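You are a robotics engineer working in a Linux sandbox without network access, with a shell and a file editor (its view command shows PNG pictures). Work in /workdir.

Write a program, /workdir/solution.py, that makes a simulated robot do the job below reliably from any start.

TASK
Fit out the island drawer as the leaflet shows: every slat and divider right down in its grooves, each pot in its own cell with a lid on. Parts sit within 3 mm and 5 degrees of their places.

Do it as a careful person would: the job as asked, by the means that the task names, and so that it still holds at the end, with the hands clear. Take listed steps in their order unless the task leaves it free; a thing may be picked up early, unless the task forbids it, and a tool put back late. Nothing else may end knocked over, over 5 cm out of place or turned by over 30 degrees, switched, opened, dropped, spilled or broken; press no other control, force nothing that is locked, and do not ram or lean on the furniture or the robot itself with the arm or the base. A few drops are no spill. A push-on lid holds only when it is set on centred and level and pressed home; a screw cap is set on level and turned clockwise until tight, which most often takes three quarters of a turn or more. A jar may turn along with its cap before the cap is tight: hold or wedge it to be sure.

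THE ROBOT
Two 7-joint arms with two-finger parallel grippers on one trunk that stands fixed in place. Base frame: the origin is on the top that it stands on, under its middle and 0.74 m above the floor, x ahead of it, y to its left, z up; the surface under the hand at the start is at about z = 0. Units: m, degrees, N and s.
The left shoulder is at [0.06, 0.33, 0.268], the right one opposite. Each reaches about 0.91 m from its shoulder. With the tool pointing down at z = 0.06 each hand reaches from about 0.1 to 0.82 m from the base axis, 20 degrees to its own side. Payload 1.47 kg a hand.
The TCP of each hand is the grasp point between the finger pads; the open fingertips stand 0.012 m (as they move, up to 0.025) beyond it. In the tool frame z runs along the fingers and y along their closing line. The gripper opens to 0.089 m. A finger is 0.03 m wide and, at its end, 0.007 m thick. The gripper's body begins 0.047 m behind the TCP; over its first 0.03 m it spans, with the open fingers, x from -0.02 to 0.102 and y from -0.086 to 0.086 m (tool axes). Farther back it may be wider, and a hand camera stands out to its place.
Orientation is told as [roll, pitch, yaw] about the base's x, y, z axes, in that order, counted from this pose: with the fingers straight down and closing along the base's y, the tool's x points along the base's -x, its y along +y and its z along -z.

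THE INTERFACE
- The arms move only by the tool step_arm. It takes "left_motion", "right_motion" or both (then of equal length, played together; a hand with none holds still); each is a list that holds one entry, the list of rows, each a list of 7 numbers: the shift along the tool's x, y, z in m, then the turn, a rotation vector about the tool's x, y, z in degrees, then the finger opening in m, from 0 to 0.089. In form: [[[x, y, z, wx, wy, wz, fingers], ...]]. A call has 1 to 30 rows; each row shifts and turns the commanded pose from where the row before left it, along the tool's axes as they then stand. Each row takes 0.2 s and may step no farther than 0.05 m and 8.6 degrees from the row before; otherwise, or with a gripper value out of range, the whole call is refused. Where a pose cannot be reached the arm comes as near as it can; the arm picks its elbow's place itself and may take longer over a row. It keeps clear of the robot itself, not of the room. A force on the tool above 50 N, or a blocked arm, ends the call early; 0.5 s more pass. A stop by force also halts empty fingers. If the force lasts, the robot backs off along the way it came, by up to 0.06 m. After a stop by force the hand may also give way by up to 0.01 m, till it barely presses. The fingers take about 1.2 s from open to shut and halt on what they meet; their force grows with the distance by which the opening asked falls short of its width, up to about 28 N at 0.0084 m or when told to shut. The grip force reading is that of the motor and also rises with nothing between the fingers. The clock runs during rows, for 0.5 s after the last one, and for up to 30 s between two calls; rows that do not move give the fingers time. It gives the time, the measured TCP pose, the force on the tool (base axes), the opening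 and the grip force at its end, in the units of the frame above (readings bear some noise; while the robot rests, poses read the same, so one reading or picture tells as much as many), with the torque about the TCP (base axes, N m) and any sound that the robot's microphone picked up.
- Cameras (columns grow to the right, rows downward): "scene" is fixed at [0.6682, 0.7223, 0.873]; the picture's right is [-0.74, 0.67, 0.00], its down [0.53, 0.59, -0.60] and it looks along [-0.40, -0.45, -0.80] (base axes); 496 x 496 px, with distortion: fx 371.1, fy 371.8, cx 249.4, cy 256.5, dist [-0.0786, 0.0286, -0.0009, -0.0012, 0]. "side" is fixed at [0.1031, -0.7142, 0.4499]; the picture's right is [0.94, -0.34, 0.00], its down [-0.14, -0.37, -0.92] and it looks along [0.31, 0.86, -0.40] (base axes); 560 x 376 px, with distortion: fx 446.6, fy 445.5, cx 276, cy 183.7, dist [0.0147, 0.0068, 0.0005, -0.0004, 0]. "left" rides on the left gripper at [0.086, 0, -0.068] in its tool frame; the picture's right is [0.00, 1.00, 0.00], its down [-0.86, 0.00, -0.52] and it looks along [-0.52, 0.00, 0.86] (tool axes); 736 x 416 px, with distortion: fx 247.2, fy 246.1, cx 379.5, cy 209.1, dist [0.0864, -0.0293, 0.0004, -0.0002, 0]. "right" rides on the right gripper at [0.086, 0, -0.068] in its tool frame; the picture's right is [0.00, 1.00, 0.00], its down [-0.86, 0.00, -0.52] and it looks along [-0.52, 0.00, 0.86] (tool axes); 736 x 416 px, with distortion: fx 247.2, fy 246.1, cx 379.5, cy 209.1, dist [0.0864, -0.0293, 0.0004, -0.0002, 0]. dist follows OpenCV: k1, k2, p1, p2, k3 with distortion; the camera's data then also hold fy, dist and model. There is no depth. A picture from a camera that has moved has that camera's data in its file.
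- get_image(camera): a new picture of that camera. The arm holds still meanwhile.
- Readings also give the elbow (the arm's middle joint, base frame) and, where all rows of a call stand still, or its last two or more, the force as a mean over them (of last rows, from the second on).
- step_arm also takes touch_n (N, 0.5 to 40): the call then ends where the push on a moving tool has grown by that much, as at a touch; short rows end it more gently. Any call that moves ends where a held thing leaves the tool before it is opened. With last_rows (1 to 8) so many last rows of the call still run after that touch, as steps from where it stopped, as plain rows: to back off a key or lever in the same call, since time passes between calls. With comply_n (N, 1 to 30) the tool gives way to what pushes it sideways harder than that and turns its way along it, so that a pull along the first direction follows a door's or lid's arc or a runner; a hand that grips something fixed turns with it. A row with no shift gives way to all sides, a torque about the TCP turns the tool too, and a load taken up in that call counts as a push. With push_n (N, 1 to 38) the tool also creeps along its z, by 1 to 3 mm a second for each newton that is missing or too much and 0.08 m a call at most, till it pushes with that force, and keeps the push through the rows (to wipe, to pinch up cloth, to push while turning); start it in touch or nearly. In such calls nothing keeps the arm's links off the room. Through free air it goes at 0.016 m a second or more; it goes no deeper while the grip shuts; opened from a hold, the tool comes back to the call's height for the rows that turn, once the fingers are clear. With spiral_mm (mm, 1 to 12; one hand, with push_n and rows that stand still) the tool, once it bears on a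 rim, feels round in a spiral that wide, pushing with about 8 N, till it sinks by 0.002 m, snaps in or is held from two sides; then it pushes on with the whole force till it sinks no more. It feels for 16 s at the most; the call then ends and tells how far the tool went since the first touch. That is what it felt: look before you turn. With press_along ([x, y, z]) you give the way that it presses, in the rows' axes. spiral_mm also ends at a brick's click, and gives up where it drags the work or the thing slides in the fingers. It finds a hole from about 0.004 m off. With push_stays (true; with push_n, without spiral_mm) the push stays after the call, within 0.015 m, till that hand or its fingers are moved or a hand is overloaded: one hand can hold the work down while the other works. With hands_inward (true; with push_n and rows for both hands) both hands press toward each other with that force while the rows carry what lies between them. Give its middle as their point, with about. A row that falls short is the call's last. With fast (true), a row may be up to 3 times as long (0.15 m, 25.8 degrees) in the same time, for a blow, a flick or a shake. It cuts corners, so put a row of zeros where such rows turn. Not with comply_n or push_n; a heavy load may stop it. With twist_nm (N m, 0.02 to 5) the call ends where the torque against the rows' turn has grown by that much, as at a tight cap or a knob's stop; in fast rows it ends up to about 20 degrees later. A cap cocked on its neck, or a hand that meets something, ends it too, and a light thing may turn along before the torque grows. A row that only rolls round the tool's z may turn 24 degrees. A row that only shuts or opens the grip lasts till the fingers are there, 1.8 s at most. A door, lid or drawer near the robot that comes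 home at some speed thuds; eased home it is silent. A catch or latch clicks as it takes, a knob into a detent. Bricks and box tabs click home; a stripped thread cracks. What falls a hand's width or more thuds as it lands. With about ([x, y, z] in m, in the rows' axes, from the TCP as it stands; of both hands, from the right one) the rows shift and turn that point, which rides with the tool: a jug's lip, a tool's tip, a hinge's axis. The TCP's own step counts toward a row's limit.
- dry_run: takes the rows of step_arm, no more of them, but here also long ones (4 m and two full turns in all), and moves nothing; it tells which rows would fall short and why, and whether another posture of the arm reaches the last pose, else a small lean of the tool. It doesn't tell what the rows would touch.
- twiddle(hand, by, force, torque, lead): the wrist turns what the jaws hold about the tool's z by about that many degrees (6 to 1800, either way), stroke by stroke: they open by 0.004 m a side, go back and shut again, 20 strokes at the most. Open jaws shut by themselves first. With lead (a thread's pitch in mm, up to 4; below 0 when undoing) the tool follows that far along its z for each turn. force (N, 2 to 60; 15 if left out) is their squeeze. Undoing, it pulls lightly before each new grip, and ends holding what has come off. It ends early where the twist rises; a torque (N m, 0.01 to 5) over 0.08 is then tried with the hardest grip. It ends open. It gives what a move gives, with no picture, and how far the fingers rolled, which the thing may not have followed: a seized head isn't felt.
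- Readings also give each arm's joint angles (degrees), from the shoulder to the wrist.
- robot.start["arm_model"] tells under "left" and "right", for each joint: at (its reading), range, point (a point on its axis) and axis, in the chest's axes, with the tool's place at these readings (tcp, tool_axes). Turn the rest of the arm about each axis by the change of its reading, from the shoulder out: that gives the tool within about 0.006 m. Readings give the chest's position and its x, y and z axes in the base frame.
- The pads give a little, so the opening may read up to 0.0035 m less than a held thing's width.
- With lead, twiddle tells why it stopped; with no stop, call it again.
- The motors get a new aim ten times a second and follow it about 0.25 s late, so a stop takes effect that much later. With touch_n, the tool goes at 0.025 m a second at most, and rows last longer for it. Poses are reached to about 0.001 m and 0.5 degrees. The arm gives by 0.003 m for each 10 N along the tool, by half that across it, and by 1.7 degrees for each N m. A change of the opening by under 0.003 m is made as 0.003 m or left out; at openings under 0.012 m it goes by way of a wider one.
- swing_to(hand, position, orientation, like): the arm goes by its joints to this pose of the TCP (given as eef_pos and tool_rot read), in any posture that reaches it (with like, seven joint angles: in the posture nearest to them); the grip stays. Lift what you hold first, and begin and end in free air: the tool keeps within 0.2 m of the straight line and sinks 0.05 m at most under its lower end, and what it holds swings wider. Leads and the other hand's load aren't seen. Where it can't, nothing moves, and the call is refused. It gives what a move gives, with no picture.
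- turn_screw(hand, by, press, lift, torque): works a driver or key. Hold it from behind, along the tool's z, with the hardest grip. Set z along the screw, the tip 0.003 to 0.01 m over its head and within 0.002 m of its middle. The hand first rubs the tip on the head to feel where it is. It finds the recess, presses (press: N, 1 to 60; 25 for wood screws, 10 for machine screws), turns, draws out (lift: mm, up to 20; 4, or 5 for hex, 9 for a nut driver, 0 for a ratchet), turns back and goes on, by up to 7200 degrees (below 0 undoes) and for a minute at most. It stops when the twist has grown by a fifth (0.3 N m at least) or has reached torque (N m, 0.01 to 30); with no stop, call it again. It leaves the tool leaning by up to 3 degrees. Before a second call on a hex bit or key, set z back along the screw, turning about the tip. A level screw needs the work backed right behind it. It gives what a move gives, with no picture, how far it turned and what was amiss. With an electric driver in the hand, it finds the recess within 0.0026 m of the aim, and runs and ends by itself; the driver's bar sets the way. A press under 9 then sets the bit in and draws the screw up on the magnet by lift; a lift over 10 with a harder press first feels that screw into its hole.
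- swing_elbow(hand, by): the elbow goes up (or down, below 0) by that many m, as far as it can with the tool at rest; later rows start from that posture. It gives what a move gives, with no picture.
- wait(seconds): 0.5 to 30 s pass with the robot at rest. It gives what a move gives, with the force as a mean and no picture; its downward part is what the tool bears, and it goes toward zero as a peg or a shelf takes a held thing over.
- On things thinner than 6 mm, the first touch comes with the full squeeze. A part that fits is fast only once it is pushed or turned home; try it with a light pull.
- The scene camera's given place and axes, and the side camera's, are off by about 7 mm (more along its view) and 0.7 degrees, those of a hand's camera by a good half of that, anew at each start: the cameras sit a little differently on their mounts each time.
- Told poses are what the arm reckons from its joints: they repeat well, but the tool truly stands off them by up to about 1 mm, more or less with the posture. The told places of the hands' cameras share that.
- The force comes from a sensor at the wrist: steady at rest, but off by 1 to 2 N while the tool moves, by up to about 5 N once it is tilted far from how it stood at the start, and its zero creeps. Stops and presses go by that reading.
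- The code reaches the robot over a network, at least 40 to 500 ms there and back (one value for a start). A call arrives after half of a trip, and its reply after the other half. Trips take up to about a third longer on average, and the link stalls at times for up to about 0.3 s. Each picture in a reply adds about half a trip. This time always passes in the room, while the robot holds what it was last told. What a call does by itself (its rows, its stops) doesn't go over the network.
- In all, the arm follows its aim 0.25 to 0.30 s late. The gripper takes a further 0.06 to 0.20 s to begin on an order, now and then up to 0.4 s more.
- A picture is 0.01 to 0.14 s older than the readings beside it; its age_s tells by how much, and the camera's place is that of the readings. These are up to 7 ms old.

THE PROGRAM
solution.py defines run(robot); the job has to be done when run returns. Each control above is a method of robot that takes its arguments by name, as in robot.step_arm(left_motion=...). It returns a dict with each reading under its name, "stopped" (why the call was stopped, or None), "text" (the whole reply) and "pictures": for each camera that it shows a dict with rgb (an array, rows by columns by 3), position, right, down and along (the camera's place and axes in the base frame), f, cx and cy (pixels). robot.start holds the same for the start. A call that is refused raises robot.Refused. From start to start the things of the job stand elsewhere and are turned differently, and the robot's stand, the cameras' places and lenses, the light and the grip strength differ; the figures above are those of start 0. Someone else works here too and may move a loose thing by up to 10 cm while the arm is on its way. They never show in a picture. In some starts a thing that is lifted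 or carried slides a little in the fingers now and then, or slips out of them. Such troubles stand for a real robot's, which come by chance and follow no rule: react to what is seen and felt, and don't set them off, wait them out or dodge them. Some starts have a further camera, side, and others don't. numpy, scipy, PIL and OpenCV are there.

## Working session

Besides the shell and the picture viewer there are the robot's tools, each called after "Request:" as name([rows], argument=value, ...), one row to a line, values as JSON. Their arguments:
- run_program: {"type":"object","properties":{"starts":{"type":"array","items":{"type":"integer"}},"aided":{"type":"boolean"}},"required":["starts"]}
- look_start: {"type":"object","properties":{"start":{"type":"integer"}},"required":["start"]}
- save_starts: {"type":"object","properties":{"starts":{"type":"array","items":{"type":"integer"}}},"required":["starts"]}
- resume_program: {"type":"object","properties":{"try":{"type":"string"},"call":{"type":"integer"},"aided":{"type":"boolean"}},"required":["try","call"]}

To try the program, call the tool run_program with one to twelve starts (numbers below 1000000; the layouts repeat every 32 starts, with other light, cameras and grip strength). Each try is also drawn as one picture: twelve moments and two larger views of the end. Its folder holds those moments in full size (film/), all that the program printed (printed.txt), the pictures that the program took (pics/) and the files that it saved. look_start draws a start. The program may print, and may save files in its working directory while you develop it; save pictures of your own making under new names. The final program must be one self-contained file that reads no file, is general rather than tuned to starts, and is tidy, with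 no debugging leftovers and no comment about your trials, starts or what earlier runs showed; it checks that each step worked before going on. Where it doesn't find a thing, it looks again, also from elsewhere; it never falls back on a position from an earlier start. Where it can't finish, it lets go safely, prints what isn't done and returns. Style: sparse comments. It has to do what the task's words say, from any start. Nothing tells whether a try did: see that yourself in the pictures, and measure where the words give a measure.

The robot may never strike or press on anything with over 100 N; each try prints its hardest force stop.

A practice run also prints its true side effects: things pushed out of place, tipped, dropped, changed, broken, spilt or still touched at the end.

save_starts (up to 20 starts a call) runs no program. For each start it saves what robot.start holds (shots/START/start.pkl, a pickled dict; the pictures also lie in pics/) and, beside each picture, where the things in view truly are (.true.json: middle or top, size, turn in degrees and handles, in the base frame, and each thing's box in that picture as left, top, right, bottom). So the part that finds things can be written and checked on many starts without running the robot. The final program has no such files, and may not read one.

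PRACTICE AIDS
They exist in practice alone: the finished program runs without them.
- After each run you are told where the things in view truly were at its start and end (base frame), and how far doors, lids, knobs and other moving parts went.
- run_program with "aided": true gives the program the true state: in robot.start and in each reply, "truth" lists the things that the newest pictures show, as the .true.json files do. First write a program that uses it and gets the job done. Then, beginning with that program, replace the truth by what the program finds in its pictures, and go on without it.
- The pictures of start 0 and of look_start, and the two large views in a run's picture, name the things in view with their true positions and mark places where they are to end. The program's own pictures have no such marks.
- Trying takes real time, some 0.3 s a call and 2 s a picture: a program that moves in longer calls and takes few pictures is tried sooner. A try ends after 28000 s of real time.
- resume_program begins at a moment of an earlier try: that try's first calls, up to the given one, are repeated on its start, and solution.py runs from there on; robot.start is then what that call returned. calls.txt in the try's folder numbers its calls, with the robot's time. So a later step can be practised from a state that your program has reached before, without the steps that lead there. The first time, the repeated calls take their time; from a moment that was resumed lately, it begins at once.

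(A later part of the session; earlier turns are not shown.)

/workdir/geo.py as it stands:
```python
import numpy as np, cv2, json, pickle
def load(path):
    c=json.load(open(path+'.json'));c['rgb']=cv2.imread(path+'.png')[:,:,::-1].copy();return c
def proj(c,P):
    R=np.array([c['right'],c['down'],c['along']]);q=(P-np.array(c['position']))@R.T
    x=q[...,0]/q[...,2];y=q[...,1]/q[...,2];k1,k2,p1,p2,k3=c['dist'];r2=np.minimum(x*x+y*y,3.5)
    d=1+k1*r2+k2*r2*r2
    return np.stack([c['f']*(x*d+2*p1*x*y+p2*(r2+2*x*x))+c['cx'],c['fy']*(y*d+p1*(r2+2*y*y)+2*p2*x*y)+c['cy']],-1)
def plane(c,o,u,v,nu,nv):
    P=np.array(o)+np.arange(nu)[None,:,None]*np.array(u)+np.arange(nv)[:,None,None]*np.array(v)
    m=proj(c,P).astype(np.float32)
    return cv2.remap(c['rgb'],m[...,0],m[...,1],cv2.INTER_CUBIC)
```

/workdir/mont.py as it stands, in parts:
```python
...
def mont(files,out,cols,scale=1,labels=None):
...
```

Request:
run_program(starts=[2,3,8,9,16,22,23,24,25,31], aided=true)

```text
start 2: the program ran to its end; ended at 62 s after 52 calls; force stops 0; side effects: none; picture: runs/006_start2/film.png
truly, at the start (base frame, m): cross slat middle [0.332, 0.577, 0.025], turned 0.0 degrees; grooved slat middle [0.33, 0.485, 0.025], turned 0.0 degrees; grooved slat middle [0.33, 0.531, 0.025], turned -180.0 degrees; grooved slat middle [0.33, 0.623, 0.025], turned 0.0 degrees; walnut divider middle [0.21, 0.015, 0.024], turned 0.0 degrees; walnut divider middle [0.21, -0.027, 0.024], turned 0.0 degrees; walnut divider middle [0.21, -0.069, 0.024], turned 0.0 degrees; walnut divider middle [0.21, -0.111, 0.024], turned 0.0 degrees; walnut divider middle [0.21, -0.153, 0.024], turned 0.0 degrees; blue spice pot middle [0.394, -0.111, 0.027], turned -98.0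 degrees; oak pot lid middle [0.303, -0.181, 0.013], turned -86.0 degrees; white spice pot middle [0.302, 0.001, 0.027], turned -83.0 degrees; oak pot lid middle [0.364, -0.282, 0.013], turned 133.0 degrees; red spice pot middle [0.401, 0.025, 0.027], turned -89.0 degrees; oak pot lid middle [0.478, 0.007, 0.013], turned -101.0 degrees; yellow spice pot middle [0.298, -0.098, 0.027], turned -89.0 degrees
truly, at the end (base frame, m): cross slat middle [0.332, 0.577, 0.025], turned 0.0 degrees; grooved slat middle [0.33, 0.485, 0.025], turned 0.0 degrees; grooved slat middle [0.33, 0.531, 0.025], turned -180.0 degrees; grooved slat middle [0.33, 0.623, 0.025], turned 0.0 degrees; walnut divider middle [0.21, 0.015, 0.024], turned 0.0 degrees; walnut divider middle [0.21, -0.027, 0.024], turned 0.0 degrees; walnut divider middle [0.21, -0.069, 0.024], turned 0.0 degrees; walnut divider middle [0.21, -0.111, 0.024], turned 0.0 degrees; walnut divider middle [0.21, -0.153, 0.024], turned 0.0 degrees; blue spice pot middle [0.394, -0.111, 0.027], turned -98.0 degrees; oak pot lid middle [0.303, -0.181, 0.013], turned -86.0 degrees; white spice pot middle [0.302, 0.001, 0.027], turned -83.0 degrees; oak pot lid middle [0.364, -0.282, 0.013], turned 133.0 degrees; red spice pot middle [0.401, 0.025, 0.027], turned -89.0 degrees; oak pot lid middle [0.478, 0.007, 0.013], turned -101.0 degrees; yellow spice pot middle [0.298, -0.098, 0.027], turned -89.0 degrees

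start 3: the program ran to its end; ended at 60 s after 52 calls; force stops 0; side effects: none; picture: runs/006_start3/film.png
truly, at the start (base frame, m): cross slat middle [0.332, 0.577, 0.025], turned 0.0 degrees; grooved slat middle [0.33, 0.485, 0.025], turned 0.0 degrees; grooved slat middle [0.33, 0.531, 0.025], turned -180.0 degrees; grooved slat middle [0.378, 0.618, 0.024], turned 6.0 degrees; walnut divider middle [0.21, 0.015, 0.024], turned 0.0 degrees; walnut divider middle [0.21, -0.027, 0.024], turned 0.0 degrees; walnut divider middle [0.21, -0.069, 0.024], turned 0.0 degrees; walnut divider middle [0.21, -0.111, 0.024], turned 0.0 degrees; walnut divider middle [0.21, -0.153, 0.024], turned 0.0 degrees; blue spice pot middle [0.402, -0.11, 0.027], turned -87.0 degrees; oak pot lid middle [0.278, -0.212, 0.013], turned 7.0 degrees; white spice pot middle [0.314, 0.005, 0.027], turned -80.0 degrees; oak pot lid middle [0.54, -0.218, 0.013], turned -100.0 degrees; red spice pot middle [0.393, -0.015, 0.027], turned -80.0 degrees; oak pot lid middle [0.476, -0.002, 0.013], turned -98.0 degrees; yellow spice pot middle [0.308, -0.087, 0.027], turned -101.0 degrees
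truly, at the end (base frame, m): cross slat middle [0.332, 0.577, 0.025], turned 0.0 degrees; grooved slat middle [0.33, 0.485, 0.025], turned 0.0 degrees; grooved slat middle [0.33, 0.531, 0.025], turned -180.0 degrees; grooved slat middle [0.378, 0.618, 0.024], turned 6.0 degrees; walnut divider middle [0.21, 0.015, 0.024], turned 0.0 degrees; walnut divider middle [0.21, -0.027, 0.024], turned 0.0 degrees; walnut divider middle [0.21, -0.069, 0.024], turned 0.0 degrees; walnut divider middle [0.21, -0.111, 0.024], turned 0.0 degrees; walnut divider middle [0.21, -0.153, 0.024], turned 0.0 degrees; blue spice pot middle [0.402, -0.11, 0.027], turned -87.0 degrees; oak pot lid middle [0.278, -0.212, 0.013], turned 7.0 degrees; white spice pot middle [0.314, 0.005, 0.027], turned -80.0 degrees; oak pot lid middle [0.54, -0.218, 0.013], turned -100.0 degrees; red spice pot middle [0.393, -0.015, 0.027], turned -80.0 degrees; oak pot lid middle [0.476, -0.002, 0.013], turned -98.0 degrees; yellow spice pot middle [0.308, -0.087, 0.027], turned -101.0 degrees

start 8: the program ran to its end; ended at 83 s after 52 calls; force stops 0; side effects: none; picture: runs/006_start8/film.png
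truly, at the start (base frame, m): cross slat middle [0.293, 0.577, 0.025], turned 0.0 degrees; grooved slat middle [0.33, 0.485, 0.025], turned 0.0 degrees; grooved slat middle [0.33, 0.531, 0.025], turned -180.0 degrees; grooved slat middle [0.33, 0.623, 0.025], turned 0.0 degrees; walnut divider middle [0.21, 0.015, 0.024], turned 0.0 degrees; walnut divider middle [0.21, -0.027, 0.024], turned 0.0 degrees; walnut divider middle [0.21, -0.069, 0.024], turned 0.0 degrees; walnut divider middle [0.21, -0.111, 0.024], turned 0.0 degrees; walnut divider middle [0.21, -0.153, 0.024], turned 0.0 degrees; blue spice pot middle [0.395, -0.069, 0.027], turned -78.0 degrees; oak pot lid middle [0.308, -0.213, 0.013], turned -91.0 degrees; white spice pot middle [0.31, 0.003, 0.027], turned -70.0 degrees; oak pot lid middle [0.401, -0.179, 0.013], turned -104.0 degrees; red spice pot middle [0.395, 0.007, 0.027], turned -93.0 degrees; oak pot lid middle [0.48, -0.005, 0.013], turned -94.0 degrees; yellow spice pot middle [0.303, -0.076, 0.027], turned -86.0 degrees
truly, at the end (base frame, m): cross slat middle [0.293, 0.577, 0.025], turned 0.0 degrees; grooved slat middle [0.33, 0.485, 0.025], turned 0.0 degrees; grooved slat middle [0.33, 0.531, 0.025], turned -180.0 degrees; grooved slat middle [0.33, 0.623, 0.025], turned 0.0 degrees; walnut divider middle [0.21, 0.015, 0.024], turned 0.0 degrees; walnut divider middle [0.21, -0.027, 0.024], turned 0.0 degrees; walnut divider middle [0.21, -0.069, 0.024], turned 0.0 degrees; walnut divider middle [0.21, -0.111, 0.024], turned 0.0 degrees; walnut divider middle [0.21, -0.153, 0.024], turned 0.0 degrees; blue spice pot middle [0.395, -0.069, 0.027], turned -78.0 degrees; oak pot lid middle [0.308, -0.213, 0.013], turned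 -91.0 degrees; white spice pot middle [0.31, 0.003, 0.027], turned -70.0 degrees; oak pot lid middle [0.401, -0.179, 0.013], turned -104.0 degrees; red spice pot middle [0.395, 0.007, 0.027], turned -93.0 degrees; oak pot lid middle [0.48, -0.005, 0.013], turned -94.0 degrees; yellow spice pot middle [0.303, -0.076, 0.027], turned -86.0 degrees

start 9: the program ran to its end; ended at 78 s after 52 calls; force stops 0; side effects: none; picture: runs/006_start9/film.png
truly, at the start (base frame, m): cross slat middle [0.327, 0.577, 0.025], turned 1.0 degrees; grooved slat middle [0.26, 0.486, 0.024], turned -179.0 degrees; grooved slat middle [0.33, 0.531, 0.025], turned -180.0 degrees; grooved slat middle [0.33, 0.623, 0.025], turned 0.0 degrees; walnut divider middle [0.21, 0.015, 0.024], turned 0.0 degrees; walnut divider middle [0.21, -0.027, 0.024], turned 0.0 degrees; walnut divider middle [0.21, -0.069, 0.024], turned 0.0 degrees; walnut divider middle [0.21, -0.111, 0.024], turned 0.0 degrees; walnut divider middle [0.21, -0.153, 0.024], turned 0.0 degrees; blue spice pot middle [0.405, -0.122, 0.027], turned -72.0 degrees; oak pot lid middle [0.327, -0.228, 0.013], turned -160.0 degrees; white spice pot middle [0.304, -0.01, 0.027], turned -90.0 degrees; oak pot lid middle [0.426, -0.208, 0.013], turned 88.0 degrees; red spice pot middle [0.384, 0.023, 0.027], turned -97.0 degrees; oak pot lid middle [0.523, 0.038, 0.013], turned -72.0 degrees; yellow spice pot middle [0.319, -0.114, 0.027], turned -118.0 degrees
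truly, at the end (base frame, m): cross slat middle [0.327, 0.577, 0.025], turned 1.0 degrees; grooved slat middle [0.26, 0.486, 0.024], turned -179.0 degrees; grooved slat middle [0.33, 0.531, 0.025], turned -180.0 degrees; grooved slat middle [0.33, 0.623, 0.025], turned 0.0 degrees; walnut divider middle [0.21, 0.015, 0.024], turned 0.0 degrees; walnut divider middle [0.21, -0.027, 0.024], turned 0.0 degrees; walnut divider middle [0.21, -0.069, 0.024], turned 0.0 degrees; walnut divider middle [0.21, -0.111, 0.024], turned 0.0 degrees; walnut divider middle [0.21, -0.153, 0.024], turned 0.0 degrees; blue spice pot middle [0.405, -0.122, 0.027], turned -72.0 degrees; oak pot lid middle [0.327, -0.228, 0.013], turned -160.0 degrees; white spice pot middle [0.304, -0.01, 0.027], turned -90.0 degrees; oak pot lid middle [0.426, -0.208, 0.013], turned 88.0 degrees; red spice pot middle [0.384, 0.023, 0.027], turned -97.0 degrees; oak pot lid middle [0.523, 0.038, 0.013], turned -72.0 degrees; yellow spice pot middle [0.319, -0.114, 0.027], turned -118.0 degrees

start 16: the program ran to its end; ended at 64 s after 52 calls; force stops 0; side effects: none; picture: runs/006_start16/film.png
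truly, at the start (base frame, m): cross slat middle [0.332, 0.577, 0.025], turned 0.0 degrees; grooved slat middle [0.33, 0.485, 0.025], turned 0.0 degrees; grooved slat middle [0.33, 0.531, 0.025], turned -180.0 degrees; grooved slat middle [0.33, 0.623, 0.025], turned 0.0 degrees; walnut divider middle [0.21, 0.015, 0.024], turned 0.0 degrees; walnut divider middle [0.21, -0.027, 0.024], turned 0.0 degrees; walnut divider middle [0.21, -0.069, 0.024], turned 0.0 degrees; walnut divider middle [0.21, -0.111, 0.024], turned 0.0 degrees; walnut divider middle [0.21, -0.153, 0.024], turned 0.0 degrees; blue spice pot middle [0.419, -0.073, 0.027], turned -76.0 degrees; oak pot lid middle [0.123, -0.173, 0.013], turned -163.0 degrees; white spice pot middle [0.306, 0.026, 0.027], turned -24.0 degrees; oak pot lid middle [0.436, -0.227, 0.013], turned -171.0 degrees; red spice pot middle [0.388, 0.005, 0.027], turned -87.0 degrees; oak pot lid middle [0.468, 0.011, 0.013], turned -90.0 degrees; yellow spice pot middle [0.33, -0.109, 0.027], turned -109.0 degrees
truly, at the end (base frame, m): cross slat middle [0.332, 0.577, 0.025], turned 0.0 degrees; grooved slat middle [0.33, 0.485, 0.025], turned 0.0 degrees; grooved slat middle [0.33, 0.531, 0.025], turned -180.0 degrees; grooved slat middle [0.33, 0.623, 0.025], turned 0.0 degrees; walnut divider middle [0.21, 0.015, 0.024], turned 0.0 degrees; walnut divider middle [0.21, -0.027, 0.024], turned 0.0 degrees; walnut divider middle [0.21, -0.069, 0.024], turned 0.0 degrees; walnut divider middle [0.21, -0.111, 0.024], turned 0.0 degrees; walnut divider middle [0.21, -0.153, 0.024], turned 0.0 degrees; blue spice pot middle [0.419, -0.073, 0.027], turned -76.0 degrees; oak pot lid middle [0.123, -0.173, 0.013], turned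 -163.0 degrees; white spice pot middle [0.306, 0.026, 0.027], turned -24.0 degrees; oak pot lid middle [0.436, -0.227, 0.013], turned -171.0 degrees; red spice pot middle [0.388, 0.005, 0.027], turned -87.0 degrees; oak pot lid middle [0.468, 0.011, 0.013], turned -90.0 degrees; yellow spice pot middle [0.33, -0.109, 0.027], turned -109.0 degrees

start 22: the program ran to its end; ended at 80 s after 52 calls; force stops 0; side effects: none; picture: runs/006_start22/film.png
truly, at the start (base frame, m): cross slat middle [0.382, 0.577, 0.025], turned 0.0 degrees; grooved slat middle [0.301, 0.449, 0.021], turned -178.0 degrees; grooved slat middle [0.38, 0.531, 0.025], turned -180.0 degrees; grooved slat middle [0.364, 0.721, 0.021], turned -177.0 degrees; walnut divider middle [0.26, 0.015, 0.024], turned 0.0 degrees; walnut divider middle [0.26, -0.027, 0.024], turned 0.0 degrees; walnut divider middle [0.26, -0.069, 0.024], turned 0.0 degrees; walnut divider middle [0.26, -0.111, 0.024], turned 0.0 degrees; walnut divider middle [0.26, -0.153, 0.024], turned 0.0 degrees; blue spice pot middle [0.457, -0.102, 0.027], turned -80.0 degrees; oak pot lid middle [0.476, -0.177, 0.013], turned -91.0 degrees; white spice pot middle [0.364, 0.011, 0.027], turned -101.0 degrees; oak pot lid middle [0.288, -0.297, 0.013], turned 24.0 degrees; red spice pot middle [0.446, 0.003, 0.027], turned -114.0 degrees; oak pot lid middle [0.585, 0.004, 0.013], turned -59.0 degrees; yellow spice pot middle [0.356, -0.076, 0.027], turned -91.0 degrees
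truly, at the end (base frame, m): cross slat middle [0.382, 0.577, 0.025], turned 0.0 degrees; grooved slat middle [0.301, 0.449, 0.021], turned -178.0 degrees; grooved slat middle [0.38, 0.531, 0.025], turned -180.0 degrees; grooved slat middle [0.364, 0.721, 0.021], turned -177.0 degrees; walnut divider middle [0.26, 0.015, 0.024], turned 0.0 degrees; walnut divider middle [0.26, -0.027, 0.024], turned 0.0 degrees; walnut divider middle [0.26, -0.069, 0.024], turned 0.0 degrees; walnut divider middle [0.26, -0.111, 0.024], turned 0.0 degrees; walnut divider middle [0.26, -0.153, 0.024], turned 0.0 degrees; blue spice pot middle [0.457, -0.102, 0.027], turned -80.0 degrees; oak pot lid middle [0.476, -0.177, 0.013], turned -91.0 degrees; white spice pot middle [0.364, 0.011, 0.027], turned -101.0 degrees; oak pot lid middle [0.288, -0.297, 0.013], turned 24.0 degrees; red spice pot middle [0.446, 0.003, 0.027], turned -114.0 degrees; oak pot lid middle [0.585, 0.004, 0.013], turned -59.0 degrees; yellow spice pot middle [0.356, -0.076, 0.027], turned -91.0 degrees

start 23: the program ran to its end; ended at 62 s after 52 calls; force stops 0; side effects: none; picture: runs/006_start23/film.png
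truly, at the start (base frame, m): cross slat middle [0.332, 0.577, 0.025], turned 0.0 degrees; grooved slat middle [0.231, 0.446, 0.021], turned 3.0 degrees; grooved slat middle [0.33, 0.531, 0.025], turned -180.0 degrees; grooved slat middle [0.33, 0.623, 0.025], turned 0.0 degrees; walnut divider middle [0.21, 0.015, 0.024], turned 0.0 degrees; walnut divider middle [0.21, -0.027, 0.024], turned 0.0 degrees; walnut divider middle [0.21, -0.069, 0.024], turned 0.0 degrees; walnut divider middle [0.21, -0.111, 0.024], turned 0.0 degrees; walnut divider middle [0.21, -0.153, 0.024], turned 0.0 degrees; blue spice pot middle [0.401, -0.125, 0.027], turned -126.0 degrees; oak pot lid middle [0.276, -0.215, 0.013], turned -44.0 degrees; white spice pot middle [0.316, -0.002, 0.027], turned 2.0 degrees; oak pot lid middle [0.541, -0.241, 0.013], turned -43.0 degrees; red spice pot middle [0.395, -0.005, 0.027], turned -91.0 degrees; oak pot lid middle [0.521, -0.005, 0.013], turned -97.0 degrees; yellow spice pot middle [0.298, -0.079, 0.027], turned -98.0 degrees
truly, at the end (base frame, m): cross slat middle [0.332, 0.577, 0.025], turned 0.0 degrees; grooved slat middle [0.231, 0.446, 0.021], turned 3.0 degrees; grooved slat middle [0.33, 0.531, 0.025], turned -180.0 degrees; grooved slat middle [0.33, 0.623, 0.025], turned 0.0 degrees; walnut divider middle [0.21, 0.015, 0.024], turned 0.0 degrees; walnut divider middle [0.21, -0.027, 0.024], turned 0.0 degrees; walnut divider middle [0.21, -0.069, 0.024], turned 0.0 degrees; walnut divider middle [0.21, -0.111, 0.024], turned 0.0 degrees; walnut divider middle [0.21, -0.153, 0.024], turned 0.0 degrees; blue spice pot middle [0.401, -0.125, 0.027], turned -126.0 degrees; oak pot lid middle [0.276, -0.215, 0.013],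 turned -44.0 degrees; white spice pot middle [0.316, -0.002, 0.027], turned 2.0 degrees; oak pot lid middle [0.541, -0.241, 0.013], turned -43.0 degrees; red spice pot middle [0.395, -0.005, 0.027], turned -91.0 degrees; oak pot lid middle [0.521, -0.005, 0.013], turned -97.0 degrees; yellow spice pot middle [0.298, -0.079, 0.027], turned -98.0 degrees

start 24: the program ran to its end; ended at 64 s after 52 calls; force stops 0; side effects: none; picture: runs/006_start24/film.png
truly, at the start (base frame, m): cross slat middle [0.332, 0.577, 0.025], turned 0.0 degrees; grooved slat middle [0.33, 0.485, 0.025], turned 0.0 degrees; grooved slat middle [0.33, 0.531, 0.025], turned -180.0 degrees; grooved slat middle [0.33, 0.623, 0.025], turned 0.0 degrees; walnut divider middle [0.21, 0.015, 0.024], turned 0.0 degrees; walnut divider middle [0.21, -0.027, 0.024], turned 0.0 degrees; walnut divider middle [0.21, -0.069, 0.024], turned 0.0 degrees; walnut divider middle [0.21, -0.111, 0.024], turned 0.0 degrees; walnut divider middle [0.21, -0.153, 0.024], turned 0.0 degrees; blue spice pot middle [0.412, -0.075, 0.027], turned -81.0 degrees; oak pot lid middle [0.345, -0.159, 0.013], turned -90.0 degrees; white spice pot middle [0.309, -0.003, 0.027], turned -97.0 degrees; oak pot lid middle [0.53, -0.184, 0.013], turned 170.0 degrees; red spice pot middle [0.397, 0.02, 0.027], turned -157.0 degrees; oak pot lid middle [0.518, 0.015, 0.013], turned 152.0 degrees; yellow spice pot middle [0.305, -0.086, 0.027], turned -88.0 degrees
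truly, at the end (base frame, m): cross slat middle [0.332, 0.577, 0.025], turned 0.0 degrees; grooved slat middle [0.33, 0.485, 0.025], turned 0.0 degrees; grooved slat middle [0.33, 0.531, 0.025], turned -180.0 degrees; grooved slat middle [0.33, 0.623, 0.025], turned 0.0 degrees; walnut divider middle [0.21, 0.015, 0.024], turned 0.0 degrees; walnut divider middle [0.21, -0.027, 0.024], turned 0.0 degrees; walnut divider middle [0.21, -0.069, 0.024], turned 0.0 degrees; walnut divider middle [0.21, -0.111, 0.024], turned 0.0 degrees; walnut divider middle [0.21, -0.153, 0.024], turned 0.0 degrees; blue spice pot middle [0.412, -0.075, 0.027], turned -81.0 degrees; oak pot lid middle [0.345, -0.159, 0.013], turned -90.0 degrees; white spice pot middle [0.309, -0.003, 0.027], turned -97.0 degrees; oak pot lid middle [0.53, -0.184, 0.013], turned 170.0 degrees; red spice pot middle [0.397, 0.02, 0.027], turned -157.0 degrees; oak pot lid middle [0.518, 0.015, 0.013], turned 152.0 degrees; yellow spice pot middle [0.305, -0.086, 0.027], turned -88.0 degrees

start 25: the program ran to its end; ended at 62 s after 52 calls; force stops 0; side effects: none; picture: runs/006_start25/film.png
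truly, at the start (base frame, m): cross slat middle [0.383, 0.577, 0.025], turned 1.0 degrees; grooved slat middle [0.38, 0.485, 0.025], turned 0.0 degrees; grooved slat middle [0.38, 0.531, 0.025], turned -180.0 degrees; grooved slat middle [0.38, 0.623, 0.025], turned 0.0 degrees; walnut divider middle [0.26, 0.015, 0.024], turned 0.0 degrees; walnut divider middle [0.26, -0.027, 0.024], turned 0.0 degrees; walnut divider middle [0.26, -0.069, 0.024], turned 0.0 degrees; walnut divider middle [0.26, -0.111, 0.024], turned 0.0 degrees; walnut divider middle [0.26, -0.153, 0.024], turned 0.0 degrees; blue spice pot middle [0.487, -0.076, 0.027], turned -106.0 degrees; oak pot lid middle [0.282, -0.239, 0.013], turned -50.0 degrees; white spice pot middle [0.345, 0.024, 0.027], turned -78.0 degrees; oak pot lid middle [0.444, -0.176, 0.013], turned -50.0 degrees; red spice pot middle [0.44, 0.023, 0.027], turned 62.0 degrees; oak pot lid middle [0.543, 0.011, 0.013], turned -91.0 degrees; yellow spice pot middle [0.386, -0.087, 0.027], turned -115.0 degrees
truly, at the end (base frame, m): cross slat middle [0.383, 0.577, 0.025], turned 1.0 degrees; grooved slat middle [0.38, 0.485, 0.025], turned 0.0 degrees; grooved slat middle [0.38, 0.531, 0.025], turned -180.0 degrees; grooved slat middle [0.38, 0.623, 0.025], turned 0.0 degrees; walnut divider middle [0.26, 0.015, 0.024], turned 0.0 degrees; walnut divider middle [0.26, -0.027, 0.024], turned 0.0 degrees; walnut divider middle [0.26, -0.069, 0.024], turned 0.0 degrees; walnut divider middle [0.26, -0.111, 0.024], turned 0.0 degrees; walnut divider middle [0.26, -0.153, 0.024], turned 0.0 degrees; blue spice pot middle [0.487, -0.076, 0.027], turned -106.0 degrees; oak pot lid middle [0.282, -0.239, 0.013], turned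 -50.0 degrees; white spice pot middle [0.345, 0.024, 0.027], turned -78.0 degrees; oak pot lid middle [0.444, -0.176, 0.013], turned -50.0 degrees; red spice pot middle [0.44, 0.023, 0.027], turned 62.0 degrees; oak pot lid middle [0.543, 0.011, 0.013], turned -91.0 degrees; yellow spice pot middle [0.386, -0.087, 0.027], turned -115.0 degrees

start 31: the program ran to its end; ended at 68 s after 52 calls; force stops 0; side effects: none; picture: runs/006_start31/film.png
truly, at the start (base frame, m): cross slat middle [0.332, 0.577, 0.025], turned 0.0 degrees; grooved slat middle [0.33, 0.485, 0.025], turned 0.0 degrees; grooved slat middle [0.33, 0.531, 0.025], turned -180.0 degrees; grooved slat middle [0.33, 0.623, 0.025], turned 0.0 degrees; walnut divider middle [0.21, 0.015, 0.024], turned 0.0 degrees; walnut divider middle [0.21, -0.027, 0.024], turned 0.0 degrees; walnut divider middle [0.21, -0.069, 0.024], turned 0.0 degrees; walnut divider middle [0.21, -0.111, 0.024], turned 0.0 degrees; walnut divider middle [0.21, -0.153, 0.024], turned 0.0 degrees; blue spice pot middle [0.39, -0.109, 0.027], turned -103.0 degrees; oak pot lid middle [0.282, -0.217, 0.013], turned 39.0 degrees; white spice pot middle [0.303, 0.003, 0.027], turned -86.0 degrees; oak pot lid middle [0.4, -0.226, 0.013], turned -87.0 degrees; red spice pot middle [0.379, -0.029, 0.027], turned 82.0 degrees; oak pot lid middle [0.533, 0.097, 0.013], turned -83.0 degrees; yellow spice pot middle [0.3, -0.084, 0.027], turned -86.0 degrees
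truly, at the end (base frame, m): cross slat middle [0.332, 0.577, 0.025], turned 0.0 degrees; grooved slat middle [0.33, 0.485, 0.025], turned 0.0 degrees; grooved slat middle [0.33, 0.531, 0.025], turned -180.0 degrees; grooved slat middle [0.33, 0.623, 0.025], turned 0.0 degrees; walnut divider middle [0.21, 0.015, 0.024], turned 0.0 degrees; walnut divider middle [0.21, -0.027, 0.024], turned 0.0 degrees; walnut divider middle [0.21, -0.069, 0.024], turned 0.0 degrees; walnut divider middle [0.21, -0.111, 0.024], turned 0.0 degrees; walnut divider middle [0.21, -0.153, 0.024], turned 0.0 degrees; blue spice pot middle [0.39, -0.109, 0.027], turned -103.0 degrees; oak pot lid middle [0.282, -0.217, 0.013], turned 39.0 degrees; white spice pot middle [0.303, 0.003, 0.027], turned -86.0 degrees; oak pot lid middle [0.4, -0.226, 0.013], turned -87.0 degrees; red spice pot middle [0.379, -0.029, 0.027], turned 82.0 degrees; oak pot lid middle [0.533, 0.097, 0.013], turned -83.0 degrees; yellow spice pot middle [0.3, -0.084, 0.027], turned -86.0 degrees
```

```bash
cd /workdir && ls runs && python3 -c "
from geo import *;from mont import *;import glob
V=pickle.load(open(glob.glob('runs/*start24/views.pkl')[0],'rb'))['views'];print(len(V))
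mont([v['rgb'][:,:,::-1] for v in V],'tmp/m.png',4,0.6,labels=range(20))
"
```

```text
003_start0
004_start1
005_start1
006_start16
006_start2
006_start22
006_start23
006_start24
006_start25
006_start3
006_start31
006_start8
006_start9
17
```

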